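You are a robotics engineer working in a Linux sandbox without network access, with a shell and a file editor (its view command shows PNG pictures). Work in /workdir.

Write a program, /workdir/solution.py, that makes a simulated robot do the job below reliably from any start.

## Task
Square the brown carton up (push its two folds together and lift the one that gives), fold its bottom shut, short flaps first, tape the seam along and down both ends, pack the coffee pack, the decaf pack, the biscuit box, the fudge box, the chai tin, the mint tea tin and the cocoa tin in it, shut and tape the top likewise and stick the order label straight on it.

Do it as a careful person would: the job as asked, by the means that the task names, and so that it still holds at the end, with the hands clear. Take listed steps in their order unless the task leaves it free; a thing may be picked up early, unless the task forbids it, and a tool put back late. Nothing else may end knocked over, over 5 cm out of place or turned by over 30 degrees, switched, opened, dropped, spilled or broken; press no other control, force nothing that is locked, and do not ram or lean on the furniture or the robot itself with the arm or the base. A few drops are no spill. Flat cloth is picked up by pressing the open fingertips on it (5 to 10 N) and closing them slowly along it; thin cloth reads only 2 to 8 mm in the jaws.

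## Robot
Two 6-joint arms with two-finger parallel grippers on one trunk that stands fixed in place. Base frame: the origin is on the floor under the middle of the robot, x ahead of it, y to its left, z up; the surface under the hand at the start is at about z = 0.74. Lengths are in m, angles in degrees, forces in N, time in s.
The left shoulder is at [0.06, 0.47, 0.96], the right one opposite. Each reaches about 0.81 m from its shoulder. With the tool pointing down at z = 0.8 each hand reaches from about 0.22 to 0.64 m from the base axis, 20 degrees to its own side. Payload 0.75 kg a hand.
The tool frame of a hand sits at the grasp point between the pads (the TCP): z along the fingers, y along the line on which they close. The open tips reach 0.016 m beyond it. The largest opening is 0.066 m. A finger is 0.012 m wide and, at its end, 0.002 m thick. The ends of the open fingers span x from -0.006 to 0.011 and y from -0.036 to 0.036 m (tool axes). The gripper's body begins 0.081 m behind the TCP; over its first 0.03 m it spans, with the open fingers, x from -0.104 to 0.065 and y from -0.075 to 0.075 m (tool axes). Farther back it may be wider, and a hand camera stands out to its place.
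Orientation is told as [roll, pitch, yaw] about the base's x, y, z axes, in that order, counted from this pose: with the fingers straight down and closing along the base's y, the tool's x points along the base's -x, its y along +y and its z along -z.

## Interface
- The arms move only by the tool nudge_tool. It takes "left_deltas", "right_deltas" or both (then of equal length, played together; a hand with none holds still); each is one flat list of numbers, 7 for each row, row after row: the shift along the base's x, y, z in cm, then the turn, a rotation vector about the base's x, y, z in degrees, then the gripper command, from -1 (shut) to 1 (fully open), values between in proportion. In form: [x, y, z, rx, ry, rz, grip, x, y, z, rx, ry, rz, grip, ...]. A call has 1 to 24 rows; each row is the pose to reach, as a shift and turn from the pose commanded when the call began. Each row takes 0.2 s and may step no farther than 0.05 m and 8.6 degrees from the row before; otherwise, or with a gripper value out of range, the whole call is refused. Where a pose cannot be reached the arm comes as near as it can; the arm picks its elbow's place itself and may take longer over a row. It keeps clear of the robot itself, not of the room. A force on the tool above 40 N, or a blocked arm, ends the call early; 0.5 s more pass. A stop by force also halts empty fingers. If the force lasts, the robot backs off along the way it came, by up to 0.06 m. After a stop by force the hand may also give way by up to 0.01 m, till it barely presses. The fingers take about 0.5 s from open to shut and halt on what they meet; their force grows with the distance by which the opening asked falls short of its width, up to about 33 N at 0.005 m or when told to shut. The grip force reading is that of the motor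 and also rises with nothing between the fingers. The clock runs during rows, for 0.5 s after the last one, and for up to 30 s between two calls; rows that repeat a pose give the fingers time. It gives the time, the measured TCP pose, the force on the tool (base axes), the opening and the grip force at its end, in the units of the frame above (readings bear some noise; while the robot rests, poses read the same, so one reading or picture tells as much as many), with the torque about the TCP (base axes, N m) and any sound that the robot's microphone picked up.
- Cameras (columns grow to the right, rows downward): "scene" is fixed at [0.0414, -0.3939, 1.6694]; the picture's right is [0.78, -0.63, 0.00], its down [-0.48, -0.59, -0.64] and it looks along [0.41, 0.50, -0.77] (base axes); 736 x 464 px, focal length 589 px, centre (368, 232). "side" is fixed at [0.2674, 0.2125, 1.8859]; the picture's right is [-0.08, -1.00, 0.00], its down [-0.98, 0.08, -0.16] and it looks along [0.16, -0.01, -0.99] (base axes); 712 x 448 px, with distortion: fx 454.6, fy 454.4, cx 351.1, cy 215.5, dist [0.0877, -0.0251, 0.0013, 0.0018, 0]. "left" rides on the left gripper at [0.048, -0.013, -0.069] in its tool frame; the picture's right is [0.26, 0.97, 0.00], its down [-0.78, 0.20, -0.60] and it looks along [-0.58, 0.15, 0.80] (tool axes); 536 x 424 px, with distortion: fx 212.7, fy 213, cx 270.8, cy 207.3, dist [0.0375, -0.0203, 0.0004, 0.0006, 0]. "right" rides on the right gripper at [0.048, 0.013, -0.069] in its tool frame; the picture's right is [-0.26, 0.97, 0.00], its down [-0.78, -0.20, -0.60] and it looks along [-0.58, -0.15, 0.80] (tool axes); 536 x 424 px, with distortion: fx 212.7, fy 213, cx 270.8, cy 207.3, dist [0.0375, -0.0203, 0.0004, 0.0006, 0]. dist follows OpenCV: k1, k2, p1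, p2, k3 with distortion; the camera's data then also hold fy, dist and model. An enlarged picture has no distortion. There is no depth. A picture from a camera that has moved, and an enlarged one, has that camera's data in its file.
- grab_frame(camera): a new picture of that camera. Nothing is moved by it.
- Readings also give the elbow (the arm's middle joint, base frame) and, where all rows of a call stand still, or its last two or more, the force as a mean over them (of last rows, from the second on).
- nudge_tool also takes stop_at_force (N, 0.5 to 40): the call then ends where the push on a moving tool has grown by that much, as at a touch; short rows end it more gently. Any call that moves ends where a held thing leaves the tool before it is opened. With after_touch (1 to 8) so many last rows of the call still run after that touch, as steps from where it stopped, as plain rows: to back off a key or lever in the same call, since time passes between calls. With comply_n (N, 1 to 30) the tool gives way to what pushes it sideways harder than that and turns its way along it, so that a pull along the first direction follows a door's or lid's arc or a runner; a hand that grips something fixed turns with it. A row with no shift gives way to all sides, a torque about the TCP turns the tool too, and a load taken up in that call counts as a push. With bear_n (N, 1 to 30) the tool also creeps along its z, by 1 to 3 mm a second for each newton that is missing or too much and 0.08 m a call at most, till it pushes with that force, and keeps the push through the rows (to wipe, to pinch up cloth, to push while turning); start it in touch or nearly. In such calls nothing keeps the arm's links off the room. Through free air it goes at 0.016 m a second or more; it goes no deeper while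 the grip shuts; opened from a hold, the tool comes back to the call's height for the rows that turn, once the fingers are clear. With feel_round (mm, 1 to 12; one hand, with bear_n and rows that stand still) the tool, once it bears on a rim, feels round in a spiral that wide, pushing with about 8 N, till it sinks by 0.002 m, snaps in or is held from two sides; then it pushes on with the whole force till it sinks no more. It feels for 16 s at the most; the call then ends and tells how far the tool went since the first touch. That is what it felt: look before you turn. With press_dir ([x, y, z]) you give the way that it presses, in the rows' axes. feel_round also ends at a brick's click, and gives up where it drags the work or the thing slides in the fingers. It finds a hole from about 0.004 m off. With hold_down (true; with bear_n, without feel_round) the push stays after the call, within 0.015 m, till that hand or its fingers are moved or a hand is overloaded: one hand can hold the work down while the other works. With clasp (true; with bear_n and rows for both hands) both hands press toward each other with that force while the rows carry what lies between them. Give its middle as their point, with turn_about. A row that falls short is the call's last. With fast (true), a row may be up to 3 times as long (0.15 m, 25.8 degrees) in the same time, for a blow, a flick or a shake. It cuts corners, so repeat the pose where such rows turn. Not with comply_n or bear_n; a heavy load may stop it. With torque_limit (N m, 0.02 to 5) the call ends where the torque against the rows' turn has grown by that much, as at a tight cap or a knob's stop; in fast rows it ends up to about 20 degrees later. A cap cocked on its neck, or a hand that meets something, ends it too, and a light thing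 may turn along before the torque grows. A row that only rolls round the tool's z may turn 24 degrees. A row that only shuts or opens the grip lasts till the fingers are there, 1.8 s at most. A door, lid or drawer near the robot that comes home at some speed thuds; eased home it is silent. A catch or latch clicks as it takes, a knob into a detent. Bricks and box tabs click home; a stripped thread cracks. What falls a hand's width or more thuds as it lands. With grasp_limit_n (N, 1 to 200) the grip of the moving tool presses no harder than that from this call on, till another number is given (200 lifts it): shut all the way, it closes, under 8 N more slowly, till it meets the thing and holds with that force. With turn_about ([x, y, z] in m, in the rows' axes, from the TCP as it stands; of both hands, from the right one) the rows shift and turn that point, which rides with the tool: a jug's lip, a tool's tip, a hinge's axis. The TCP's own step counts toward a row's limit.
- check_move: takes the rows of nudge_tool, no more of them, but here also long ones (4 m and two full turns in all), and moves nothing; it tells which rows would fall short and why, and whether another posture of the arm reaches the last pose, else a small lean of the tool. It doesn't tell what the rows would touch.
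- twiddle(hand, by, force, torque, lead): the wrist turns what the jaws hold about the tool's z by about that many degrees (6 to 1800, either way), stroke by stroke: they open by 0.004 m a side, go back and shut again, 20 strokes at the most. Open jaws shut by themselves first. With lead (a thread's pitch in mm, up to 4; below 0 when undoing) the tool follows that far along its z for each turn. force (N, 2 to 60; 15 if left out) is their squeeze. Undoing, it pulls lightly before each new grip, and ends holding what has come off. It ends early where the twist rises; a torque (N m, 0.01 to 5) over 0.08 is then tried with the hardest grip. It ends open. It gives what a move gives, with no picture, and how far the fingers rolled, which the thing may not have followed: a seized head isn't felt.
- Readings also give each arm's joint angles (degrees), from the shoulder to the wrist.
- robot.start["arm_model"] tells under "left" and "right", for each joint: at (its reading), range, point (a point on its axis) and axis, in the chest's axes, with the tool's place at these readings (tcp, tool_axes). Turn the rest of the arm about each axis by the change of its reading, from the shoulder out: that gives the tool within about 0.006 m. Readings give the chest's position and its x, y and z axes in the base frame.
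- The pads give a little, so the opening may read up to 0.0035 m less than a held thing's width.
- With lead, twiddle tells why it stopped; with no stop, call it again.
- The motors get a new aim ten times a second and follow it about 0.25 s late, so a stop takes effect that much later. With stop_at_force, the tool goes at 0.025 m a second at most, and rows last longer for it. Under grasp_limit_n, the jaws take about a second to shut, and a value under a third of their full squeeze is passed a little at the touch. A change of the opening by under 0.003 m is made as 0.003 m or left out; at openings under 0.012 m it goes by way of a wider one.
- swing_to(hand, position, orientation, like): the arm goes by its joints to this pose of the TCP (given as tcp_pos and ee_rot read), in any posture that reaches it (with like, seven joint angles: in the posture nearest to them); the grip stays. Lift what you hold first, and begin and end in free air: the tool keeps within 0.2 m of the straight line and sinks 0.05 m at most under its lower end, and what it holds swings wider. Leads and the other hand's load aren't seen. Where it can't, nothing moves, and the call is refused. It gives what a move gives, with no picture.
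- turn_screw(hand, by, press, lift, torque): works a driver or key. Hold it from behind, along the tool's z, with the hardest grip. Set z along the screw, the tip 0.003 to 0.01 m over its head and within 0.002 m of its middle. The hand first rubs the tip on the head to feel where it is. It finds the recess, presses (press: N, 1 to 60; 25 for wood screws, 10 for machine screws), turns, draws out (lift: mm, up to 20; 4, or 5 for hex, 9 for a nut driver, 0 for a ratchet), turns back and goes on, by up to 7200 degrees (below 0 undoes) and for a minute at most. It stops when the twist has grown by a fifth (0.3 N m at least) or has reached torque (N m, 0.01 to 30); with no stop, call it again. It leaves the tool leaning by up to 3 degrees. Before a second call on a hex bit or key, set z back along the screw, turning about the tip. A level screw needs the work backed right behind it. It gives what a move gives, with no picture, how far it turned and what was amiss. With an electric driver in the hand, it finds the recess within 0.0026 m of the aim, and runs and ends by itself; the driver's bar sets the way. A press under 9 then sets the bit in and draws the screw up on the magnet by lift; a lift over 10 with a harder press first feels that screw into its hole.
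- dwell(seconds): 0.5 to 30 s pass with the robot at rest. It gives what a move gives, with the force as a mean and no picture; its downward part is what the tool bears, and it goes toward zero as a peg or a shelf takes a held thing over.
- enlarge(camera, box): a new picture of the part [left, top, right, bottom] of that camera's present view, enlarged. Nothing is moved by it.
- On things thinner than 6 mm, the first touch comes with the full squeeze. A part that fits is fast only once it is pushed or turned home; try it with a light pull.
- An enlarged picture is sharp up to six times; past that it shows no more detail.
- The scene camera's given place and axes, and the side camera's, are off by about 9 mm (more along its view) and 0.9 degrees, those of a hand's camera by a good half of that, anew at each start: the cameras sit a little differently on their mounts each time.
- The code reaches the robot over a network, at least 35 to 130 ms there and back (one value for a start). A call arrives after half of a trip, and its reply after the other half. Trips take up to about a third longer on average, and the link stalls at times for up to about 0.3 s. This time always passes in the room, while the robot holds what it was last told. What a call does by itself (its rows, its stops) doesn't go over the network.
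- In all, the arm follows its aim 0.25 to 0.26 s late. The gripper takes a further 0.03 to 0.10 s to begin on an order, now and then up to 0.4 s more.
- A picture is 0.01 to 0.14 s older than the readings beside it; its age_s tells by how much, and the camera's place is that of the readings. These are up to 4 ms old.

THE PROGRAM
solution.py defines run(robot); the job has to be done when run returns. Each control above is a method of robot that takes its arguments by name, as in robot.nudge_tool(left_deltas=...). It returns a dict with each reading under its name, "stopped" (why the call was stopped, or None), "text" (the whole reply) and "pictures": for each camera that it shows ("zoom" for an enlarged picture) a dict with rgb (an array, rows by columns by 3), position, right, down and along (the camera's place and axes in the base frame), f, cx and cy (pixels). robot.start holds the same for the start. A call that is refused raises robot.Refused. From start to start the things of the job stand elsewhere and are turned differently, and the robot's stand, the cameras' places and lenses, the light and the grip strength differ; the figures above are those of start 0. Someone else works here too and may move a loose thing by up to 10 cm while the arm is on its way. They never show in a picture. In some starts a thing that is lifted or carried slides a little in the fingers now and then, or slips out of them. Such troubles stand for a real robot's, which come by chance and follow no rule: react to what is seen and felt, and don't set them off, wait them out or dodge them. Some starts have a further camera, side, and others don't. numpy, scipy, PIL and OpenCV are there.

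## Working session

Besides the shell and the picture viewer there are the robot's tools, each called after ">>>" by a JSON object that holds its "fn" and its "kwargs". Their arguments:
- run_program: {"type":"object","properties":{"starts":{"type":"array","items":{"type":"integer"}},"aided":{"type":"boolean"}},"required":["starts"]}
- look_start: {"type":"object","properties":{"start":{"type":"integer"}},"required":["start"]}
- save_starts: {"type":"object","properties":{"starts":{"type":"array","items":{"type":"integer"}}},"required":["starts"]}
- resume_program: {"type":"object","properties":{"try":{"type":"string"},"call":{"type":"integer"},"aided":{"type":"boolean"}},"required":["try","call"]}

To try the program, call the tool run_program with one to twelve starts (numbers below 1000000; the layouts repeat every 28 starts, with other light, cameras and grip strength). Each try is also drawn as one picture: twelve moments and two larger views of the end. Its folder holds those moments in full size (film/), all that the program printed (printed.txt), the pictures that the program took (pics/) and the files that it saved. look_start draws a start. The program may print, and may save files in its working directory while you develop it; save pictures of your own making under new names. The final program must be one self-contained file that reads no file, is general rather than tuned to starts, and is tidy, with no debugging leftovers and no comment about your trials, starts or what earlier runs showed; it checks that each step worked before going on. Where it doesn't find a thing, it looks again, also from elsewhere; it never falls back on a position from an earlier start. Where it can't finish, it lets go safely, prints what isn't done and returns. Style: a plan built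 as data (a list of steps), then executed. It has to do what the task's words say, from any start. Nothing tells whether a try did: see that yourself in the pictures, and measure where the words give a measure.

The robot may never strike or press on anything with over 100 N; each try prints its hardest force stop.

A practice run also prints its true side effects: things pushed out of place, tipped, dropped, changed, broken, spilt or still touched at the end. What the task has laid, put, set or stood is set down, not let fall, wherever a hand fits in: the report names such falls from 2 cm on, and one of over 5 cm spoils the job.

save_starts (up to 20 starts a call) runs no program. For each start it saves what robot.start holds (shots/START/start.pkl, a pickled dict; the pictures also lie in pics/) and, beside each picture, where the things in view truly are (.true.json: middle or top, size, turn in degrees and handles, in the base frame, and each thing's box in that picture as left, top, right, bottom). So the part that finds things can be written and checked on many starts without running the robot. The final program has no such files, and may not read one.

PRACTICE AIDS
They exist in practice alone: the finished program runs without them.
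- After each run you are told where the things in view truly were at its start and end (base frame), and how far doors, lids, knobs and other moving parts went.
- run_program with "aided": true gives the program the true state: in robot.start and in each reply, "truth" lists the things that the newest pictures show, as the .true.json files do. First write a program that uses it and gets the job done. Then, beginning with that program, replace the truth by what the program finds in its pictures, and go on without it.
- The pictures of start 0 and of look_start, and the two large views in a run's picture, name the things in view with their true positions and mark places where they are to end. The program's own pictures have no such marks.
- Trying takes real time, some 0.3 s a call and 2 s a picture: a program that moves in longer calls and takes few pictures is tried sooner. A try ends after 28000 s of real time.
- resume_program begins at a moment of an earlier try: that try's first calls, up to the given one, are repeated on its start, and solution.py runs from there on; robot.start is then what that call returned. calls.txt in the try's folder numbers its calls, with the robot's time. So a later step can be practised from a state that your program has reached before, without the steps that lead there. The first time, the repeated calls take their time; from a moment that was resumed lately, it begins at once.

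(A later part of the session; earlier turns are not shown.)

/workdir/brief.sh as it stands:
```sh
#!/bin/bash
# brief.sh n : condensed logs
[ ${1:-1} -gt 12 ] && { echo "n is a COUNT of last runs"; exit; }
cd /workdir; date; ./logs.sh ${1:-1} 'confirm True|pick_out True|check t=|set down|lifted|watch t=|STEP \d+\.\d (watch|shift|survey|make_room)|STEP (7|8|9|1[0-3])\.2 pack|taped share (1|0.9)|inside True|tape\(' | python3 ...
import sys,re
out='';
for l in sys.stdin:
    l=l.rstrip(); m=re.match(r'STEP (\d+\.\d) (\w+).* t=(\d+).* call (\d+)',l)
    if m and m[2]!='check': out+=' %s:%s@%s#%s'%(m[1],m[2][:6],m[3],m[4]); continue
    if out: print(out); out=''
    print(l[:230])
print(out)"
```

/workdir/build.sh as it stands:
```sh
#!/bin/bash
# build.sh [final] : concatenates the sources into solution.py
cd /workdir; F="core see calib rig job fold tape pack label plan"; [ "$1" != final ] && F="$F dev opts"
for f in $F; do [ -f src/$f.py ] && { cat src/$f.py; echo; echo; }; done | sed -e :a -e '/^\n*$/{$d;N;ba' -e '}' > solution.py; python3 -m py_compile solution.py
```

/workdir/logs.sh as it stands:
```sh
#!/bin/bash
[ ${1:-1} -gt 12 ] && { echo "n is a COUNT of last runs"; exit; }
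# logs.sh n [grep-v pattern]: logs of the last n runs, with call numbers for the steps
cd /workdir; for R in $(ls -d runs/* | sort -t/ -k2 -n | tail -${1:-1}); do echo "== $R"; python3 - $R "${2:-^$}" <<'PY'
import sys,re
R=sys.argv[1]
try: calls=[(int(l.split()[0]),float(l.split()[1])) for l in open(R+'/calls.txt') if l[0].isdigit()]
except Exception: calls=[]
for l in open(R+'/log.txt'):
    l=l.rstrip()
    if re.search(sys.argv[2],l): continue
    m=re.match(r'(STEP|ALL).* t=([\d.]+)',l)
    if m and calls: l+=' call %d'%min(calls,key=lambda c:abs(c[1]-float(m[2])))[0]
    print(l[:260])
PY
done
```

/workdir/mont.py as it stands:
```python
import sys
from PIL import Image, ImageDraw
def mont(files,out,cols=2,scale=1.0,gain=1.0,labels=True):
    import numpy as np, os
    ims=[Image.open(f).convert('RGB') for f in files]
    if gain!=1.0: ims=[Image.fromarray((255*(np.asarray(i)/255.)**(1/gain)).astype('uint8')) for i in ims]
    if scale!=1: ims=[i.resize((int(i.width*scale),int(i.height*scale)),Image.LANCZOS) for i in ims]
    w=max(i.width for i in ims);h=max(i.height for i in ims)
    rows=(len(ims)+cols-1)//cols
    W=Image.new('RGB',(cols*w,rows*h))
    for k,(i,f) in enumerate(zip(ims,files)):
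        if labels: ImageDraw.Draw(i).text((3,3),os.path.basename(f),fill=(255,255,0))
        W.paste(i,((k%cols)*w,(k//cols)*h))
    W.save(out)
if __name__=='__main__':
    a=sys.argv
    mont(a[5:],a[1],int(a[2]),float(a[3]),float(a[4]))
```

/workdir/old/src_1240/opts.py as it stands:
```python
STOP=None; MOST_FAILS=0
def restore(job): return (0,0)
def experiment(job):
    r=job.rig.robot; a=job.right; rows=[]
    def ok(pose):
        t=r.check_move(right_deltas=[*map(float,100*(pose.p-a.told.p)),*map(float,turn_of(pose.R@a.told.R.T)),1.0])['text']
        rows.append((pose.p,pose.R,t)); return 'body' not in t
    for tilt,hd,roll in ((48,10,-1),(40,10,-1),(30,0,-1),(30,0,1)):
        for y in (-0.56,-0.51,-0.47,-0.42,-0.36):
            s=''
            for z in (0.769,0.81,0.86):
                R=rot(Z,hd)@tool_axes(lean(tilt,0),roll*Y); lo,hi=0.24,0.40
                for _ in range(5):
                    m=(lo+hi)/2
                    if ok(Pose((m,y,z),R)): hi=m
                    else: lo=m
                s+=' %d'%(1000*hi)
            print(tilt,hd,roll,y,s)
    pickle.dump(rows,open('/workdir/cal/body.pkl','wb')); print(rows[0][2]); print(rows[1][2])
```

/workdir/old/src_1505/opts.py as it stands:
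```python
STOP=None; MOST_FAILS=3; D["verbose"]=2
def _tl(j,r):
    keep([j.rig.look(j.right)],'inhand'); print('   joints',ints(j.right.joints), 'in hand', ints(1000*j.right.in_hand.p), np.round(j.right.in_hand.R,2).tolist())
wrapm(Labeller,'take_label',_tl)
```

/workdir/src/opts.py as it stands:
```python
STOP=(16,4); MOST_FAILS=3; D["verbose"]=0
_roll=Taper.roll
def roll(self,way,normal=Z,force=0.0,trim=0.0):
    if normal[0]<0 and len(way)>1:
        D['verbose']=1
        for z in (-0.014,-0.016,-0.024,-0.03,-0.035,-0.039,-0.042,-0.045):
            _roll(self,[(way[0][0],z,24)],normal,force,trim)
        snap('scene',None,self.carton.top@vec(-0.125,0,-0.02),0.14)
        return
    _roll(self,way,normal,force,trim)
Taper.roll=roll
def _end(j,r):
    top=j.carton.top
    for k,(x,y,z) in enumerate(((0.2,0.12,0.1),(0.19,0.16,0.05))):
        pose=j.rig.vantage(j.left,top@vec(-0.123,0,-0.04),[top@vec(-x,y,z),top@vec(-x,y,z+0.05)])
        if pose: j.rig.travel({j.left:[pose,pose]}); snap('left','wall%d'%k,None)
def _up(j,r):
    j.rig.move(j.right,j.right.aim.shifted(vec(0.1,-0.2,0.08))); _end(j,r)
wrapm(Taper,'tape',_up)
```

>>> {"fn": "resume_program", "kwargs": {"try": "174_start30", "call": 596, "aided": true}}

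```text
start 30: the program ran to its end; ended at 1003 s after 62 calls; force stops 0; side effects: tp gun is still touched; picture: runs/178_start30/film.png
truly, at the start (base frame, m): brown carton middle [0.438, -0.018, 0.742], turned -89.0 degrees; coffee pack middle [0.412, 0.181, 0.757], turned 102.0 degrees; brown carton inside top [0.394, -0.018, 0.828], turned -89.0 degrees; decaf pack middle [0.637, 0.222, 0.757], turned 70.0 degrees; biscuit box middle [0.528, 0.225, 0.755], turned -124.0 degrees; fudge box middle [0.63, 0.378, 0.754], turned -68.0 degrees; chai tin middle [0.314, 0.175, 0.758], turned 170.0 degrees; mint tea tin middle [0.36, 0.369, 0.758], turned 5.0 degrees; cocoa tin middle [0.479, 0.333, 0.758], turned -6.0 degrees; order label middle [0.686, -0.296, 0.815], turned -106.0 degrees; brown carton front bottom flap middle [0.344, -0.019, 0.742], turned to 0.0 degrees (shut 90.0, open 0.0); brown carton left bottom flap middle [0.348, 0.017, 0.749], turned to 0.0 degrees (shut 90.0, open 0.0); brown carton left wall middle [0.438, 0.018, 0.749], turned to 2.0 degrees (shut 90.0, open 0.0); brown carton back bottom flap middle [0.346, -0.188, 0.752], turned to 0.0 degrees (shut 90.0, open 0.0); brown carton back wall middle [0.44, -0.187, 0.752], turned to 178.0 degrees (shut 90.0, open 0.0); brown carton right bottom flap middle [0.351, -0.223, 0.745], turned to -0.0 degrees (shut 90.0, open 0.0)
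truly, at the end (base frame, m): brown carton middle [0.426, 0.026, 0.792], turned -21.0 degrees; order label middle [0.686, -0.296, 0.815], turned -106.0 degrees; red tape gun middle [0.294, -0.171, 1.107], turned -23.0 degrees; brown carton left top flap middle [0.325, -0.026, 0.839], turned to 90.0 degrees (shut 90.0, open 0.0); brown carton left wall middle [0.284, -0.012, 0.792], turned to 87.9 degrees (shut 90.0, open 0.0); brown carton front top flap middle [0.411, -0.014, 0.843], turned to 90.3 degrees (shut 90.0, open 0.0); brown carton back top flap middle [0.385, -0.098, 0.843], turned to 90.2 degrees (shut 90.0, open 0.0); brown carton right top flap middle [0.471, -0.085, 0.839], turned to 90.0 degrees (shut 90.0, open 0.0); brown carton back bottom flap middle [0.385, -0.098, 0.742], turned to 90.0 degrees (shut 90.0, open 0.0); brown carton back wall middle [0.369, -0.138, 0.792], turned to 92.1 degrees (shut 90.0, open 0.0); brown carton right wall middle [0.511, -0.1, 0.792], turned to 87.9 degrees (shut 90.0, open 0.0)
truly, parts that move: brown carton front bottom flap turns from 90 (shut) to 0 (open) degrees: 0 at the start, 0 to 0 on the way, 0 at the end; brown carton left bottom flap turns from 90 (shut) to 0 (open) degrees: 0 at the start, 0 to 0 on the way, 0 at the end; brown carton left wall turns from 90 (shut) to 0 (open) degrees: 2 at the start, 2 to 87.9 on the way, 87.9 at the end; brown carton back bottom flap turns from 90 (shut) to 0 (open) degrees: 0 at the start, 0 to 90 on the way, 90 at the end; brown carton back wall turns from 90 (shut) to 0 (open) degrees: 178 at the start, 92.1 to 178 on the way, 92.1 at the end; brown carton right bottom flap turns from 90 (shut) to 0 (open) degrees: -0 at the start, -0 to -0 on the way, -0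 at the end; brown carton left top flap turns from 90 (shut) to 0 (open) degrees: 90 at the start, 90 to 90 on the way, 90 at the end; brown carton front top flap turns from 90 (shut) to 0 (open) degrees: 90.3 at the start, 90.3 to 90.3 on the way, 90.3 at the end
```

```bash
cd /workdir; ls runs | tail -2; tail -26 runs/178_start30/log.txt | cut -c1-150 | sed 's/est .*| //'; ls runs/178_start30/*.png
```

```text
177_start30
178_start30
STEP 16.3 tape  t=927.7
   check t=941 q0.87 gun (0,-1,3) [0.5 6.8 0.5] err (-1,-2,-1) yaw 2.2 tilt -0.1
   check t=944 q0.87 gun (0,-1,3) [0.4 6.6 0.8] err (-2,-2,-1) yaw 1.9 tilt 0.3
   check t=945 q0.87 gun (-1,-1,4) [0.3 6.8 0.7] err (-3,-2,-2) yaw 2.3 tilt 0.3
   check t=946 q0.85 gun (0,-1,3) [0.5 6.7 1.7] err (-2,-2,-2) yaw 1.7 tilt 0.5
   check t=953 q0.77 gun (3,0,4) [0.4 6.5 1.1] err (-1,-2,-1) yaw 1.0 tilt 0.1
   check t=975 q0.73 gun (3,-1,3) [0.9 7.  0.7] err (-2,-1,0) yaw 0.5 tilt 0.2
     t=978.1 roller (-130,0,-12) tilt -0.4 skew -0.8 pitch 24 F(-4,-2,3) load 7.0 o22.1 left (-1,0,5) rip
     t=978.9 roller (-130,0,-12) tilt -0.5 skew -0.8 pitch 24 F(-7,1,3) load 8.3 o22.1 left (-1,0,5) 
     t=979.8 roller (-129,0,-24) tilt -0.4 skew -0.7 pitch 24 F(-8,2,4) load 8.5 o22.3 left (-1,0,5) 
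     t=980.5 roller (-128,-1,-30) tilt -0.4 skew -0.8 pitch 24 F(-7,0,4) load 7.8 o22.3 left (-1,0,5) rip
     t=981.4 roller (-128,-1,-35) tilt -0.3 skew -0.6 pitch 23 F(-5,-2,3) load 8.0 o22.3 left (-1,0,5) 
     t=982.2 roller (-128,0,-39) tilt -0.1 skew -0.6 pitch 23 F(-4,-2,3) load 9.0 o22.3 left (-1,0,5) 
  >> t=983.0 heard: snap, rip
     t=983.0 roller (-127,0,-42) tilt -0.4 skew -0.8 pitch 24 F(-6,0,3) load 9.0 o22.4 left (-1,0,5) rip
     t=983.8 roller (-127,1,-43) tilt -0.4 skew -0.7 pitch 23 F(-8,1,4) load 9.0 o22.4 left (-1,0,5) 
     t=985.8 roller (-121,-2,-42) tilt -0.0 skew -2.0 pitch 36 F(-7,3,1) load 5.6 o23.0 left (-5,-2,5) 
     t=987.0 roller (-120,-1,-33) tilt 0.3 skew -1.8 pitch 41 F(-4,4,1) load 4.0 o23.0 left (-5,-2,5) 
     t=988.0 roller (-121,0,-32) tilt 0.1 skew -1.4 pitch 47 F(-5,3,2) load 4.0 o23.0 left (-5,-2,5) 
  >> t=989.0 heard: snap
     t=989.0 roller (-122,1,-33) tilt 0.1 skew -1.5 pitch 53 F(-3,4,1) load 4.0 o23.0 left (-4,-2,5) 
     t=990.6 roller (-166,0,-43) tilt 0.1 skew -0.1 pitch 50 F(2,-2,0) load 0.0 o23.0 left (-4,-2,4) 
     t=992.2 roller (-165,1,33) tilt 0.6 skew -0.0 pitch 50 F(0,-1,0) load 0.0 o23.0 left (-4,-2,4) 
     t=994.6 roller (-166,1,35) tilt 0.5 skew -0.1 pitch 50 F(-1,-1,1) load 0.0 o23.0 left (3,2,-6) 
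     t=997.5 roller (-166,1,36) tilt 0.3 skew -0.1 pitch 50 F(0,-1,1) load 0.0 o23.0 left (3,-2,6) 
STEP 16.4 stop t=1002.9
runs/178_start30/end.png
runs/178_start30/film.png
runs/178_start30/s0983.png
runs/178_start30/wall0.png
runs/178_start30/wall1.png
```

```bash
cd /workdir; python3 mont.py v/a.png 2 1.3 1.6 runs/178_start30/wall0.png runs/178_start30/wall1.png
```

```text
(no output)
```

View /workdir/v/a.png

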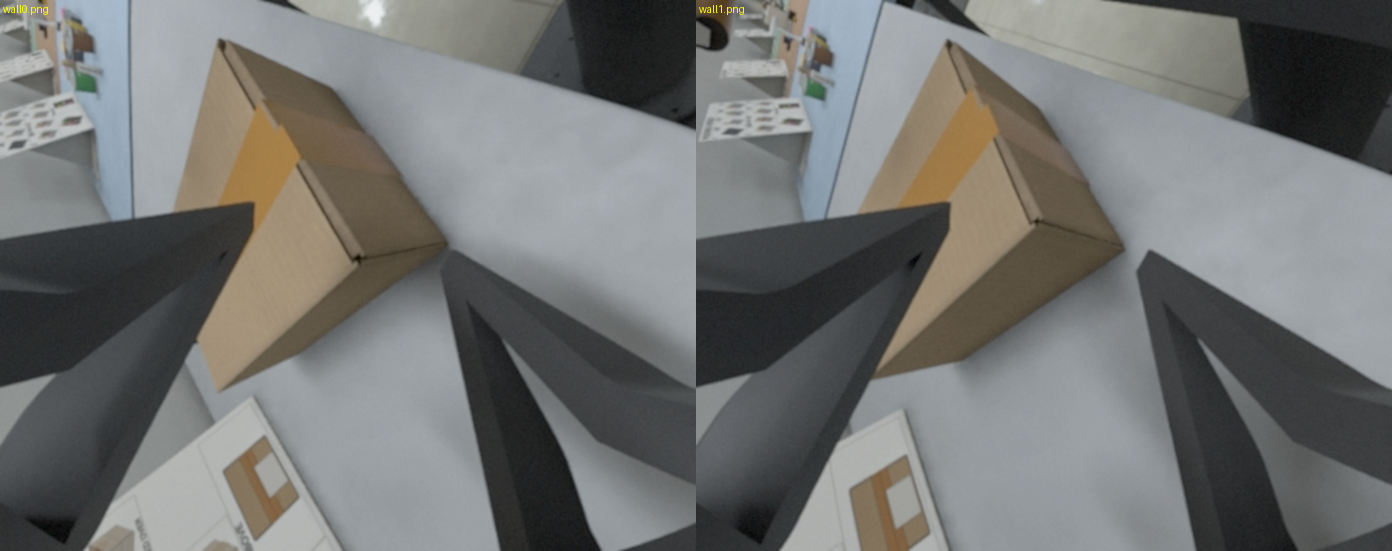

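```bash
cd /workdir; echo 'STOP=None; MOST_FAILS=3; D["verbose"]=0' > src/opts.py; ./build.sh; grep -c "def has_label" solution.py; tail -2 solution.py
```

```text
1

STOP=None; MOST_FAILS=3; D["verbose"]=0
```

>>> {"fn": "run_program", "kwargs": {"starts": [35,36,37,39,40,41], "aided": true}}

```text
start 35: the program ran to its end; ended at 946 s after 649 calls; force stops 0; side effects: none; picture: runs/179_start35/film.png
truly, at the start (base frame, m): brown carton middle [0.432, 0.075, 0.742], turned -86.0 degrees; coffee pack middle [0.333, 0.344, 0.757], turned 131.0 degrees; brown carton inside top [0.388, 0.072, 0.828], turned -86.0 degrees; decaf pack middle [0.618, 0.335, 0.757], turned 42.0 degrees; biscuit box middle [0.638, 0.468, 0.755], turned -9.0 degrees; fudge box middle [0.505, 0.384, 0.754], turned 35.0 degrees; chai tin middle [0.315, 0.532, 0.758], turned 121.0 degrees; mint tea tin middle [0.458, 0.472, 0.758], turned 82.0 degrees; cocoa tin middle [0.638, 0.169, 0.758], turned -173.0 degrees; order label middle [0.725, -0.273, 0.815], turned -116.0 degrees; brown carton front bottom flap middle [0.339, 0.068, 0.742], turned to 0.0 degrees (shut 90.0, open 0.0); brown carton left bottom flap middle [0.34, 0.103, 0.749], turned to 0.0 degrees (shut 90.0, open 0.0); brown carton back bottom flap middle [0.351, -0.101, 0.752], turned to 0.0 degrees (shut 90.0, open 0.0); brown carton right bottom flap middle [0.357, -0.136, 0.745], turned to -0.0 degrees (shut 90.0, open 0.0); brown carton left wall middle [0.43, 0.11, 0.749], turned to 2.0 degrees (shut 90.0, open 0.0); brown carton back wall middle [0.444, -0.095, 0.752], turned to 178.0 degrees (shut 90.0, open 0.0)
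truly, at the end (base frame, m): brown carton middle [0.412, 0.027, 0.792], turned -20.0 degrees; coffee pack middle [0.36, 0.018, 0.764], turned 160.0 degrees; brown carton inside top [0.381, -0.055, 0.748], turned -20.0 degrees; decaf pack middle [0.455, -0.018, 0.764], turned -21.0 degrees; biscuit box middle [0.312, -0.091, 0.762], turned 155.0 degrees; fudge box middle [0.407, -0.131, 0.761], turned -20.0 degrees; chai tin middle [0.435, -0.081, 0.765], turned -22.0 degrees; mint tea tin middle [0.387, -0.06, 0.761], turned 69.0 degrees; cocoa tin middle [0.34, -0.04, 0.765], turned -21.0 degrees; order label middle [0.36, -0.102, 0.845], turned -110.0 degrees; brown carton front top flap middle [0.397, -0.014, 0.843], turned to 90.2 degrees (shut 90.0, open 0.0); brown carton back top flap middle [0.37, -0.097, 0.843], turned to 90.2 degrees (shut 90.0, open 0.0); red tape gun middle [0.412, -0.329, 0.769], turned 10.0 degrees; brown carton left top flap middle [0.31, -0.027, 0.839], turned to 90.0 degrees (shut 90.0, open 0.0); brown carton right top flap middle [0.457, -0.084, 0.839], turned to 90.0 degrees (shut 90.0, open 0.0); brown carton back wall middle [0.355, -0.137, 0.792], turned to 91.4 degrees (shut 90.0, open 0.0)
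truly, parts that move: brown carton front bottom flap turns from 90 (shut) to 0 (open) degrees: 0 at the start, 0 to 90.4 on the way, 90 at the end; brown carton left bottom flap turns from 90 (shut) to 0 (open) degrees: 0 at the start, 0 to 153.8 on the way, 89.7 at the end; brown carton back bottom flap turns from 90 (shut) to 0 (open) degrees: 0 at the start, -0.8 to 90.4 on the way, 90 at the end; brown carton right bottom flap turns from 90 (shut) to 0 (open) degrees: -0 at the start, -0 to 152.1 on the way, 89.7 at the end; brown carton left wall turns from 90 (shut) to 0 (open) degrees: 2 at the start, 2 to 135 on the way, 88.6 at the end; brown carton back wall turns from 90 (shut) to 0 (open) degrees: 178 at the start, 45 to 178 on the way, 91.4 at the end; brown carton back top flap turns from 90 (shut) to 0 (open) degrees: 0 at the start, -1.7 to 90.3 on the way, 90.2 at the end; brown carton right top flap turns from 90 (shut) to 0 (open) degrees: -0 at the start, -0 to 129.5 on the way, 90 at the end

start 36: the program ran to its end; ended at 976 s after 651 calls; force stops 0; side effects: none; picture: runs/179_start36/film.png
truly, at the start (base frame, m): brown carton middle [0.364, 0.062, 0.742], turned -87.0 degrees; coffee pack middle [0.424, 0.532, 0.757], turned 76.0 degrees; brown carton inside top [0.319, 0.059, 0.828], turned -87.0 degrees; decaf pack middle [0.366, 0.347, 0.757], turned -56.0 degrees; biscuit box middle [0.618, 0.391, 0.755], turned 51.0 degrees; fudge box middle [0.477, 0.355, 0.754], turned 113.0 degrees; chai tin middle [0.338, 0.448, 0.758], turned 178.0 degrees; mint tea tin middle [0.64, 0.121, 0.758], turned 126.0 degrees; cocoa tin middle [0.471, 0.25, 0.758], turned 167.0 degrees; order label middle [0.641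, -0.274, 0.815], turned -75.0 degrees; brown carton back wall middle [0.374, -0.108, 0.752], turned to 178.0 degrees (shut 90.0, open 0.0); brown carton back bottom flap middle [0.28, -0.113, 0.752], turned to 0.0 degrees (shut 90.0, open 0.0); brown carton left wall middle [0.362, 0.097, 0.749], turned to 2.0 degrees (shut 90.0, open 0.0); brown carton front bottom flap middle [0.27, 0.056, 0.742], turned to 0.0 degrees (shut 90.0, open 0.0); brown carton back top flap middle [0.467, -0.102, 0.752], turned to 0.0 degrees (shut 90.0, open 0.0); brown carton left bottom flap middle [0.272, 0.092, 0.749], turned to 0.0 degrees (shut 90.0, open 0.0)
truly, at the end (base frame, m): brown carton middle [0.426, 0.029, 0.792], turned -21.0 degrees; coffee pack middle [0.372, 0.018, 0.764], turned -16.0 degrees; decaf pack middle [0.467, -0.014, 0.764], turned -21.0 degrees; biscuit box middle [0.333, -0.093, 0.762], turned -23.0 degrees; fudge box middle [0.431, -0.132, 0.761], turned 159.0 degrees; chai tin middle [0.451, -0.078, 0.765], turned 68.0 degrees; mint tea tin middle [0.4, -0.06, 0.761], turned 158.0 degrees; cocoa tin middle [0.352, -0.039, 0.765], turned 161.0 degrees; order label middle [0.383, -0.096, 0.845], turned -111.0 degrees; brown carton back top flap middle [0.384, -0.094, 0.843], turned to 90.2 degrees (shut 90.0, open 0.0); brown carton front top flap middle [0.411, -0.011, 0.843], turned to 90.2 degrees (shut 90.0, open 0.0); red tape gun middle [0.412, -0.382, 0.769], turned 8.0 degrees; brown carton right top flap middle [0.471, -0.082, 0.839], turned to 90.0 degrees (shut 90.0, open 0.0); brown carton left top flap middle [0.325, -0.024, 0.839], turned to 90.0 degrees (shut 90.0, open 0.0); brown carton back wall middle [0.369, -0.135, 0.792],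 turned to 91.6 degrees (shut 90.0, open 0.0); brown carton left wall middle [0.284, -0.01, 0.792], turned to 88.4 degrees (shut 90.0, open 0.0)
truly, parts that move: brown carton back wall turns from 90 (shut) to 0 (open) degrees: 178 at the start, 45 to 178 on the way, 91.6 at the end; brown carton back bottom flap turns from 90 (shut) to 0 (open) degrees: 0 at the start, -1.2 to 90.4 on the way, 90 at the end; brown carton left wall turns from 90 (shut) to 0 (open) degrees: 2 at the start, 2 to 135 on the way, 88.4 at the end; brown carton front bottom flap turns from 90 (shut) to 0 (open) degrees: 0 at the start, 0 to 90.4 on the way, 90 at the end; brown carton back top flap turns from 90 (shut) to 0 (open) degrees: 0 at the start, -1.7 to 90.3 on the way, 90.2 at the end; brown carton left bottom flap turns from 90 (shut) to 0 (open) degrees: 0 at the start, 0 to 154.9 on the way, 89.7 at the end; brown carton front top flap turns from 90 (shut) to 0 (open) degrees: 0 at the start, 0 to 90.3 on the way, 90.2 at the end; brown carton left top flap turns from 90 (shut) to 0 (open) degrees: 0 at the start, 0 to 129.4 on the way, 90 at the end

start 37: the program ran to its end; ended at 985 s after 638 calls; force stops 1, the hardest at 40 N; side effects: none; picture: runs/179_start37/film.png
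truly, at the start (base frame, m): brown carton middle [0.413, 0.019, 0.742], turned -91.0 degrees; coffee pack middle [0.328, 0.225, 0.757], turned -6.0 degrees; brown carton inside top [0.369, 0.019, 0.828], turned -91.0 degrees; decaf pack middle [0.419, 0.219, 0.757], turned -88.0 degrees; biscuit box middle [0.539, 0.229, 0.755], turned 94.0 degrees; fudge box middle [0.476, 0.345, 0.754], turned 92.0 degrees; chai tin middle [0.347, 0.406, 0.758], turned -111.0 degrees; mint tea tin middle [0.659, 0.369, 0.758], turned -123.0 degrees; cocoa tin middle [0.562, 0.368, 0.758], turned -120.0 degrees; order label middle [0.73, -0.354, 0.815], turned -76.0 degrees; brown carton front bottom flap middle [0.319, 0.02, 0.742], turned to 0.0 degrees (shut 90.0, open 0.0); brown carton left bottom flap middle [0.324, 0.055, 0.749], turned to 0.0 degrees (shut 90.0, open 0.0); brown carton back bottom flap middle [0.318, -0.15, 0.752], turned to 0.0 degrees (shut 90.0, open 0.0); brown carton left wall middle [0.414, 0.054, 0.749], turned to 2.0 degrees (shut 90.0, open 0.0); brown carton back wall middle [0.411, -0.151, 0.752], turned to 178.0 degrees (shut 90.0, open 0.0); brown carton front top flap middle [0.507, 0.018, 0.742], turned to 0.0 degrees (shut 90.0, open 0.0)
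truly, at the end (base frame, m): brown carton middle [0.42, 0.027, 0.792], turned -22.0 degrees; coffee pack middle [0.366, 0.02, 0.764], turned -23.0 degrees; decaf pack middle [0.456, -0.02, 0.764], turned -24.0 degrees; biscuit box middle [0.315, -0.088, 0.762], turned 154.0 degrees; fudge box middle [0.419, -0.132, 0.761], turned 156.0 degrees; chai tin middle [0.444, -0.08, 0.765], turned 158.0 degrees; mint tea tin middle [0.389, -0.055, 0.761], turned -112.0 degrees; cocoa tin middle [0.342, -0.036, 0.765], turned -112.0 degrees; order label middle [0.37, -0.098, 0.845], turned -112.0 degrees; brown carton back top flap middle [0.376, -0.096, 0.843], turned to 90.2 degrees (shut 90.0, open 0.0); brown carton front top flap middle [0.403, -0.013, 0.843], turned to 90.2 degrees (shut 90.0, open 0.0); brown carton left top flap middle [0.317, -0.023, 0.839], turned to 90.0 degrees (shut 90.0, open 0.0); brown carton back wall middle [0.36, -0.136, 0.792], turned to 92.2 degrees (shut 90.0, open 0.0); brown carton right top flap middle [0.462, -0.086, 0.839], turned to 90.0 degrees (shut 90.0, open 0.0); brown carton left wall middle [0.277, -0.008, 0.792], turned to 87.8 degrees (shut 90.0, open 0.0); red tape gun middle [0.459, -0.426, 0.769], turned 11.0 degrees
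truly, parts that move: brown carton front bottom flap turns from 90 (shut) to 0 (open) degrees: 0 at the start, 0 to 90.3 on the way, 90 at the end; brown carton left bottom flap turns from 90 (shut) to 0 (open) degrees: 0 at the start, 0 to 153.6 on the way, 89.7 at the end; brown carton back bottom flap turns from 90 (shut) to 0 (open) degrees: 0 at the start, -0.4 to 90.3 on the way, 90 at the end; brown carton left wall turns from 90 (shut) to 0 (open) degrees: 2 at the start, 2 to 135 on the way, 87.8 at the end; brown carton back wall turns from 90 (shut) to 0 (open) degrees: 178 at the start, 45 to 178 on the way, 92.2 at the end; brown carton front top flap turns from 90 (shut) to 0 (open) degrees: 0 at the start, 0 to 90.3 on the way, 90.2 at the end; brown carton left top flap turns from 90 (shut) to 0 (open) degrees: 0 at the start, 0 to 129.5 on the way, 90 at the end; brown carton back top flap turns from 90 (shut) to 0 (open) degrees: 0 at the start, -1.7 to 90.3 on the way, 90.2 at the end

start 39: the program ran to its end; ended at 1101 s after 727 calls; force stops 0; side effects: none; picture: runs/179_start39/film.png
truly, at the start (base frame, m): brown carton middle [0.45, -0.085, 0.742], turned -90.0 degrees; coffee pack middle [0.471, 0.331, 0.757], turned -152.0 degrees; brown carton inside top [0.405, -0.085, 0.828], turned -90.0 degrees; decaf pack middle [0.344, 0.332, 0.757], turned 161.0 degrees; biscuit box middle [0.667, -0.175, 0.755], turned 141.0 degrees; fudge box middle [0.679, 0.134, 0.754], turned -100.0 degrees; chai tin middle [0.315, 0.248, 0.758], turned -9.0 degrees; mint tea tin middle [0.387, 0.203, 0.758], turned -152.0 degrees; cocoa tin middle [0.542, 0.08, 0.758], turned -92.0 degrees; order label middle [0.695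, -0.47, 0.815], turned -90.0 degrees; brown carton front bottom flap middle [0.356, -0.085, 0.742], turned to 0.0 degrees (shut 90.0, open 0.0); brown carton left bottom flap middle [0.36, -0.05, 0.749], turned to 0.0 degrees (shut 90.0, open 0.0); brown carton back bottom flap middle [0.356, -0.255, 0.752], turned to 0.0 degrees (shut 90.0, open 0.0); brown carton left wall middle [0.45, -0.05, 0.749], turned to 2.0 degrees (shut 90.0, open 0.0); brown carton right bottom flap middle [0.36, -0.29, 0.745], turned to -0.0 degrees (shut 90.0, open 0.0); brown carton back wall middle [0.45, -0.255, 0.752], turned to 178.0 degrees (shut 90.0, open 0.0)
truly, at the end (base frame, m): brown carton middle [0.422, 0.032, 0.792], turned -20.0 degrees; coffee pack middle [0.37, 0.02, 0.764], turned 163.0 degrees; brown carton inside top [0.392, -0.05, 0.748], turned -20.0 degrees; decaf pack middle [0.472, -0.018, 0.764], turned -17.0 degrees; biscuit box middle [0.33, -0.092, 0.762], turned -22.0 degrees; fudge box middle [0.425, -0.128, 0.761], turned -20.0 degrees; chai tin middle [0.445, -0.078, 0.765], turned 159.0 degrees; mint tea tin middle [0.395, -0.056, 0.761], turned 160.0 degrees; cocoa tin middle [0.347, -0.038, 0.765], turned 161.0 degrees; order label middle [0.379, -0.092, 0.845], turned -110.0 degrees; brown carton back top flap middle [0.382, -0.093, 0.843], turned to 90.2 degrees (shut 90.0, open 0.0); brown carton front top flap middle [0.407, -0.009, 0.843], turned to 90.2 degrees (shut 90.0, open 0.0); brown carton right top flap middle [0.468, -0.08, 0.839], turned to 90.0 degrees (shut 90.0, open 0.0); brown carton back wall middle [0.367, -0.133, 0.792], turned to 92.2 degrees (shut 90.0, open 0.0); brown carton left top flap middle [0.321, -0.022, 0.839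], turned to 90.0 degrees (shut 90.0, open 0.0); brown carton right wall middle [0.509, -0.093, 0.792], turned to 87.8 degrees (shut 90.0, open 0.0)
truly, parts that move: brown carton front bottom flap turns from 90 (shut) to 0 (open) degrees: 0 at the start, 0 to 90.4 on the way, 90 at the end; brown carton left bottom flap turns from 90 (shut) to 0 (open) degrees: 0 at the start, 0 to 153.8 on the way, 89.7 at the end; brown carton back bottom flap turns from 90 (shut) to 0 (open) degrees: 0 at the start, -0.3 to 90.4 on the way, 90 at the end; brown carton left wall turns from 90 (shut) to 0 (open) degrees: 2 at the start, 2 to 135 on the way, 87.8 at the end; brown carton right bottom flap turns from 90 (shut) to 0 (open) degrees: -0 at the start, -0 to 153.1 on the way, 89.7 at the end; brown carton back wall turns from 90 (shut) to 0 (open) degrees: 178 at the start, 45 to 178 on the way, 92.2 at the end; brown carton left top flap turns from 90 (shut) to 0 (open) degrees: 0 at the start, 0 to 129.5 on the way, 90 at the end; brown carton front top flap turns from 90 (shut) to 0 (open) degrees: 0 at the start, 0 to 90.3 on the way, 90.2 at the end

start 40: the program ran to its end; ended at 1009 s after 665 calls; force stops 0; side effects: none; picture: runs/179_start40/film.png
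truly, at the start (base frame, m): brown carton middle [0.404, -0.045, 0.742], turned -87.0 degrees; coffee pack middle [0.385, 0.144, 0.757], turned -180.0 degrees; brown carton inside top [0.359, -0.047, 0.828], turned -87.0 degrees; decaf pack middle [0.41, 0.261, 0.757], turned -63.0 degrees; biscuit box middle [0.573, 0.379, 0.755], turned 175.0 degrees; fudge box middle [0.581, 0.043, 0.754], turned 75.0 degrees; chai tin middle [0.292, 0.343, 0.758], turned -31.0 degrees; mint tea tin middle [0.555, 0.261, 0.758], turned -97.0 degrees; cocoa tin middle [0.501, 0.178, 0.758], turned 166.0 degrees; order label middle [0.758, -0.345, 0.815], turned -107.0 degrees; brown carton left bottom flap middle [0.312, -0.015, 0.749], turned to 0.0 degrees (shut 90.0, open 0.0); brown carton front bottom flap middle [0.31, -0.05, 0.742], turned to 0.0 degrees (shut 90.0, open 0.0); brown carton left wall middle [0.402, -0.01, 0.749], turned to 2.0 degrees (shut 90.0, open 0.0); brown carton back bottom flap middle [0.318, -0.22, 0.752], turned to 0.0 degrees (shut 90.0, open 0.0); brown carton back wall middle [0.412, -0.215, 0.752], turned to 178.0 degrees (shut 90.0, open 0.0); brown carton right bottom flap middle [0.324, -0.254, 0.745], turned to -0.0 degrees (shut 90.0, open 0.0)
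truly, at the end (base frame, m): brown carton middle [0.423, 0.034, 0.792], turned -21.0 degrees; coffee pack middle [0.365, 0.026, 0.764], turned -19.0 degrees; brown carton inside top [0.392, -0.046, 0.748], turned -21.0 degrees; decaf pack middle [0.464, -0.01, 0.764], turned -21.0 degrees; biscuit box middle [0.327, -0.086, 0.762], turned 157.0 degrees; fudge box middle [0.419, -0.124, 0.761], turned 158.0 degrees; chai tin middle [0.449, -0.071, 0.765], turned 68.0 degrees; mint tea tin middle [0.4, -0.051, 0.761], turned -108.0 degrees; cocoa tin middle [0.347, -0.03, 0.765], turned 156.0 degrees; order label middle [0.376, -0.088, 0.845], turned -114.0 degrees; brown carton back top flap middle [0.38, -0.089, 0.843], turned to 90.2 degrees (shut 90.0, open 0.0); brown carton front top flap middle [0.408, -0.006, 0.843], turned to 90.2 degrees (shut 90.0, open 0.0); brown carton right top flap middle [0.467, -0.077, 0.839], turned to 90.0 degrees (shut 90.0, open 0.0); brown carton back wall middle [0.364, -0.129, 0.792], turned to 91.7 degrees (shut 90.0, open 0.0); brown carton left top flap middle [0.321, -0.017, 0.839], turned to 90.0 degrees (shut 90.0, open 0.0); red tape gun middle [0.414, -0.474, 0.769], turned 10.0 degrees
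truly, parts that move: brown carton left bottom flap turns from 90 (shut) to 0 (open) degrees: 0 at the start, 0 to 154.7 on the way, 89.7 at the end; brown carton front bottom flap turns from 90 (shut) to 0 (open) degrees: 0 at the start, 0 to 90.4 on the way, 90 at the end; brown carton left wall turns from 90 (shut) to 0 (open) degrees: 2 at the start, 2 to 135 on the way, 88.3 at the end; brown carton back bottom flap turns from 90 (shut) to 0 (open) degrees: 0 at the start, -4.5 to 90.4 on the way, 90 at the end; brown carton back wall turns from 90 (shut) to 0 (open) degrees: 178 at the start, 45 to 178 on the way, 91.7 at the end; brown carton right bottom flap turns from 90 (shut) to 0 (open) degrees: -0 at the start, -0 to 152.6 on the way, 89.7 at the end; brown carton left top flap turns from 90 (shut) to 0 (open) degrees: 0 at the start, 0 to 129.5 on the way, 90 at the end; brown carton front top flap turns from 90 (shut) to 0 (open) degrees: 0 at the start, -0.1 to 90.3 on the way, 90.2 at the end

start 41: the program ran to its end; ended at 1025 s after 675 calls; force stops 0; side effects: none; picture: runs/179_start41/film.png
truly, at the start (base frame, m): brown carton middle [0.45, 0.015, 0.742], turned -90.0 degrees; coffee pack middle [0.34, 0.23, 0.757], turned -87.0 degrees; brown carton inside top [0.405, 0.015, 0.828], turned -90.0 degrees; decaf pack middle [0.425, 0.23, 0.757], turned -92.0 degrees; biscuit box middle [0.51, 0.23, 0.755], turned -88.0 degrees; fudge box middle [0.61, 0.256, 0.754], turned 71.0 degrees; chai tin middle [0.452, 0.414, 0.758], turned 124.0 degrees; mint tea tin middle [0.642, 0.112, 0.758], turned -34.0 degrees; cocoa tin middle [0.323, 0.325, 0.758], turned -7.0 degrees; order label middle [0.695, -0.37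, 0.815], turned -90.0 degrees; brown carton back bottom flap middle [0.356, -0.155, 0.752], turned to 0.0 degrees (shut 90.0, open 0.0); brown carton front bottom flap middle [0.356, 0.015, 0.742], turned to 0.0 degrees (shut 90.0, open 0.0); brown carton left bottom flap middle [0.36, 0.05, 0.749], turned to 0.0 degrees (shut 90.0, open 0.0); brown carton back wall middle [0.45, -0.155, 0.752], turned to 178.0 degrees (shut 90.0, open 0.0); brown carton left wall middle [0.45, 0.05, 0.749], turned to 2.0 degrees (shut 90.0, open 0.0); brown carton back top flap middle [0.544, -0.155, 0.752], turned to 0.0 degrees (shut 90.0, open 0.0)
truly, at the end (base frame, m): brown carton middle [0.42, 0.029, 0.792], turned -21.0 degrees; coffee pack middle [0.364, 0.02, 0.764], turned -17.0 degrees; brown carton inside top [0.39, -0.052, 0.748], turned -21.0 degrees; decaf pack middle [0.464, -0.016, 0.764], turned -20.0 degrees; biscuit box middle [0.318, -0.08, 0.762], turned -34.0 degrees; fudge box middle [0.416, -0.127, 0.761], turned -21.0 degrees; chai tin middle [0.451, -0.078, 0.765], turned 71.0 degrees; mint tea tin middle [0.393, -0.058, 0.761], turned -21.0 degrees; cocoa tin middle [0.347, -0.033, 0.777], turned -23.0 degrees; order label middle [0.376, -0.093, 0.845], turned -110.0 degrees; brown carton back top flap middle [0.379, -0.095, 0.843], turned to 90.2 degrees (shut 90.0, open 0.0); brown carton front top flap middle [0.405, -0.011, 0.843], turned to 90.2 degrees (shut 90.0, open 0.0); brown carton right top flap middle [0.465, -0.082, 0.839], turned to 90.0 degrees (shut 90.0, open 0.0); brown carton left top flap middle [0.319, -0.024, 0.839], turned to 90.0 degrees (shut 90.0, open 0.0); brown carton back wall middle [0.364, -0.135, 0.792], turned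 to 91.9 degrees (shut 90.0, open 0.0); red tape gun middle [0.459, -0.425, 0.769], turned 11.0 degrees
truly, parts that move: brown carton back bottom flap turns from 90 (shut) to 0 (open) degrees: 0 at the start, -0.2 to 90.4 on the way, 90 at the end; brown carton front bottom flap turns from 90 (shut) to 0 (open) degrees: 0 at the start, 0 to 90.4 on the way, 90 at the end; brown carton left bottom flap turns from 90 (shut) to 0 (open) degrees: 0 at the start, 0 to 154.6 on the way, 89.7 at the end; brown carton back wall turns from 90 (shut) to 0 (open) degrees: 178 at the start, 45 to 178 on the way, 91.9 at the end; brown carton left wall turns from 90 (shut) to 0 (open) degrees: 2 at the start, 2 to 135 on the way, 88.1 at the end; brown carton back top flap turns from 90 (shut) to 0 (open) degrees: 0 at the start, -1.2 to 90.3 on the way, 90.2 at the end; brown carton front top flap turns from 90 (shut) to 0 (open) degrees: 0 at the start, -0.3 to 90.3 on the way, 90.2 at the end; brown carton left top flap turns from 90 (shut) to 0 (open) degrees: 0 at the start, 0 to 112.5 on the way, 90 at the end
```

```bash
cd /workdir; ./brief.sh 6
```

```text
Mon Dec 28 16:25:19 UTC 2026
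== runs/179_start35
 2.0:square@29#22 3.0:stand_@98#53 4.1:fold_s@127#67 5.1:fold_l@178#99 5.2:take_g@201#112 5.3:tape@216#126
  >> t=261.7 heard: snap
     t=261.7 roller (-127,1,-32) tilt 0.0 skew -1.7 pitch 48 F(-1,1,-1) load 4.0 o22.0 left (-6,-6,3)
 5.4:put_gu@269#167 6.0:turn_o@298#184
   taped share 0.00
   spare place cocoa tin (540,200,60)
 14.2:fold_s@693#470 15.0:trap_s@724#487 16.1:fold_l@774#521 16.2:take_g@800#535 16.3:tape@812#545
  >> t=861.8 heard: snap
     t=861.8 roller (-131,-1,-31) tilt -0.2 skew -1.0 pitch 48 F(-5,2,3) load 4.0 o22.0 left (-5,-3,3)
 16.4:put_gu@868#592 17.0:take_l@896#610
   has label True q0.00
 18.0:lay_la@915#626 18.1:smooth@934#640
   labelled True label at(-11,-57,1) yaw 1.2 tilt 0 est (391,-53,793) y-21 sh87 U(88,88,86,83) | err(8,2,1) -0.7 up(0,0,10) phi89 bT=90 fT=90 lT=90 rT=90
ALL DONE t=946 real 1014 call 645
== runs/179_start36
 2.0:square@30#22 3.0:stand_@99#51 4.1:fold_s@127#66 5.1:fold_l@178#97 5.2:take_g@204#112 5.3:tape@217#122
  >> t=268.2 heard: snap
     t=268.2 roller (-125,-2,-33) tilt 0.1 skew -1.8 pitch 47 F(-2,1,-1) load 4.0 o22.0 left (-5,-3,4)
 5.4:put_gu@275#169 6.0:turn_o@307#187
   taped share 0.00
   spare place mint tea tin (540,150,90)
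 14.2:fold_s@715#473 15.0:trap_s@747#491 16.1:fold_l@798#525 16.2:take_g@825#539 16.3:tape@838#549
  >> t=887.6 heard: snap, rip
     t=887.6 roller (-128,-3,-40) tilt -0.3 skew -1.3 pitch 36 F(-5,3,0) load 4.3 o22.0 left (-4,-2,4) rip
  >> t=889.8 heard: snap
     t=889.8 roller (-127,1,-32) tilt 0.2 skew -1.1 pitch 47 F(-4,4,1) load 4.0 o22.0 left (-4,-2,4)
 16.4:put_gu@897#597 17.0:take_l@927#615
   has label True q0.00
 18.0:lay_la@943#627 18.1:smooth@963#642
   labelled True label at(4,-44,1) yaw 0.2 tilt 0 est (395,-54,793) y-21 sh87 U(86,88,86,86) | err(-2,-1,1) -0.6 up(0,0,10) phi88 bT=90 fT=90 lT=90 rT=90
ALL DONE t=976 real 1007 call 649
== runs/179_start37
 2.0:square@29#22
  >> t=71.1 stopped in row 17 (left hand): the force on the tool passed its limit at 40 N (the readings are from after the stop); the commanded pose is now the measured one
 3.0:stand_@99#51 4.1:fold_s@130#66 5.1:fold_l@180#96 5.2:take_g@204#108 5.3:tape@220#120
  >> t=279.5 heard: snap
     t=279.5 roller (-124,1,-32) tilt -0.2 skew -2.4 pitch 66 F(-2,1,0) load 4.0 o22.7 left (-6,-3,4)
 5.4:put_gu@287#171 6.0:turn_o@324#190
   taped share 0.00
 14.2:fold_s@696#456 15.0:trap_s@727#472 16.1:fold_l@778#508 16.2:take_g@805#523 16.3:tape@821#533
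  >> t=873.2 heard: snap, rip
     t=873.2 roller (-123,-3,-39) tilt -0.5 skew -1.9 pitch 36 F(-6,4,0) load 5.4 o23.0 left (-3,-4,5) rip
  >> t=876.3 heard: snap
     t=876.3 roller (-124,1,-31) tilt 0.0 skew -1.5 pitch 53 F(-4,3,2) load 4.0 o23.0 left (-3,-4,5)
 16.4:put_gu@884#581 17.0:take_l@922#601
   has label True q0.00
 18.0:lay_la@940#613 18.1:smooth@971#629
   labelled True label at(-2,-50,1) yaw 0.3 tilt 0 est (391,-52,793) y-22 sh87 U(88,87,84,85) | err(1,2,1) 0.1 up(0,0,10) phi88 bT=90 fT=90 lT=90 rT=90
ALL DONE t=984 real 1005 call 634
== runs/179_start39
   spare place cocoa tin (540,200,60)
 2.0:square@76#43 3.0:stand_@124#69 4.1:fold_s@155#84 5.1:fold_l@206#115 5.2:take_g@231#129 5.3:tape@247#140
  >> t=301.2 heard: snap
     t=301.2 roller (-130,1,-32) tilt -0.5 skew -1.7 pitch 48 F(-2,1,-1) load 4.0 o21.8 left (-5,-4,5)
 5.4:put_gu@308#187 6.0:turn_o@345#206
   taped share 0.00
  >> t=426.6 stopped in row 5 (left hand): the held thing left the tool; the commanded pose is now the measured one
   FAILED t=426.6 | l p(472,331,851) e(0,0,0) r0.0 F(-1,0,0) o18.9 | r p(377,-324,1064) e(0,0,0) r0.0 F(-2,0,-1) o66.0
    est (390,-53,793) y-54 sh87 U(-1,2,0,-1) | err(-2,-3,1) 0.0 up(0,0,10) phi88
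pack the coffee pack: stopped in row 5 (left hand): the held thing left the tool; the commanded pose is now the measured one
   recovered t=441
STEP 7.3 check false t=443.5 call 272
   turn biscuit box (666,-179,-40)
   turned t=556 (613,-259,-38)
   turn fudge box (679,132,79)
   turned t=624 (609,250,81)
 14.2:fold_s@818#543 15.0:trap_s@850#560
   confirm False m0.80 (0,2,0) est (380,-45,793) y-66 sh87 U(70,37,74,-1) | err(-4,-4,1) -0.1 up(0,0,10) phi88 fT=38 lT=89 rT=83
 16.1:fold_l@912#602 16.2:take_g@939#617 16.3:tape@955#628
  >> t=1009.7 heard: snap
     t=1009.7 roller (-130,0,-32) tilt -0.0 skew -0.8 pitch 48 F(-5,3,2) load 4.0 o22.0 left (-4,-4,5)
 16.4:put_gu@1016#675 17.0:take_l@1054#695
   has label True q0.00
 18.0:lay_la@1069#705 18.1:smooth@1089#718
   labelled True label at(2,-40,1) yaw 0.8 tilt 0 est (391,-54,793) y-21 sh87 U(87,86,86,86) | err(-3,-3,1) -0.4 up(0,0,10) phi88 bT=90 fT=90 lT=90 rT=90
ALL DONE t=1101 real 1122 call 723
== runs/179_start40
 2.0:square@30#22 3.0:stand_@100#51 4.1:fold_s@128#66 5.1:fold_l@180#97 5.2:take_g@205#110 5.3:tape@220#121
  >> t=275.0 heard: snap
     t=275.0 roller (-129,0,-31) tilt -0.0 skew -1.2 pitch 48 F(-3,-1,0) load 4.0 o21.9 left (-4,-4,5)
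 5.4:put_gu@282#170 6.0:turn_o@320#189
   taped share 0.04
   spare place coffee pack (315,175,30)
   turn fudge box (582,40,74)
   turned t=552 (539,74,75)
 14.2:fold_s@733#486 15.0:trap_s@764#503 16.1:fold_l@814#538 16.2:take_g@842#553 16.3:tape@858#564
  >> t=908.9 heard: snap
     t=908.9 roller (-129,1,-31) tilt -0.2 skew -0.9 pitch 48 F(-4,3,1) load 4.0 o21.9 left (-4,-3,6)
 16.4:put_gu@916#606 17.0:take_l@957#626
   has label True q0.00
 18.0:lay_la@977#642 18.1:smooth@996#656
   labelled True label at(-1,-43,1) yaw -1.5 tilt 0 est (394,-49,793) y-22 sh86 U(87,87,86,92) | err(0,-2,1) -1.1 up(0,0,10) phi88 bT=90 fT=90 lT=90 rT=90
ALL DONE t=1009 real 1049 call 663
== runs/179_start41
 2.0:square@30#22 3.0:stand_@99#49 4.1:fold_s@131#64 5.1:fold_l@184#96 5.2:take_g@208#108 5.3:tape@225#119
  >> t=281.7 heard: snap
     t=281.7 roller (-122,2,-30) tilt -0.3 skew -1.7 pitch 48 F(-2,0,-1) load 4.0 o22.6 left (-4,-4,4)
 5.4:put_gu@289#169 6.0:turn_o@325#187
   taped share 0.00
   spare place fudge box (565,250,0)
  >> t=682.6 stopped in row 3 (left hand): the held thing left the tool; the commanded pose is now the measured one
   FAILED t=682.6 | l p(350,-10,834) e(0,0,0) r0.0 F(4,-6,1) o54.5 | r p(315,-307,1074) e(0,0,0) r0.0 F(2,0,1) o65.5
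    est (382,-51,793) y-54 sh87 U(-1,1,1,1) | err(-3,1,0) -0.2 up(0,0,10) phi88 bB=90 fB=90 lB=90
pack the cocoa tin: stopped in row 3 (left hand): the held thing left the tool; the commanded pose is now the measured one
   recovered t=696
 14.2:fold_s@723#473 15.0:trap_s@758#493 16.1:fold_l@809#528 16.2:take_g@836#542 16.3:tape@852#553
  >> t=910.5 heard: snap
     t=910.5 roller (-127,-1,-31) tilt 0.4 skew -1.0 pitch 48 F(-5,3,2) load 4.0 o22.3 left (-2,0,4)
 16.4:put_gu@918#603
STEP 16.5 check false t=946.4 call 616
   FAILED t=946.4 | l p(374,218,1066) e(-1,1,2) r1.1 F(7,-1,0) o65.8 | r p(373,-326,1067) e(-1,-2,2) r0.8 F(7,0,1) o65.8
    est (389,-53,793) y-21 sh87 U(87,87,87,82) | err(-3,0,1) -0.7 up(0,0,10) phi88 bT=90 fT=90 lT=90 rT=90
shut and tape the top: it didn't work
   recovered t=959
 17.0:take_l@974#639
   has label True q0.00
 18.0:lay_la@991#650 18.1:smooth@1012#666
   labelled True label at(2,-42,1) yaw 1.2 tilt 0 est (389,-53,793) y-21 sh87 U(84,85,86,87) | err(-3,0,1) -0.6 up(0,0,10) phi88 bT=90 fT=90 lT=90 rT=90
ALL DONE t=1024 real 1069 call 671
```

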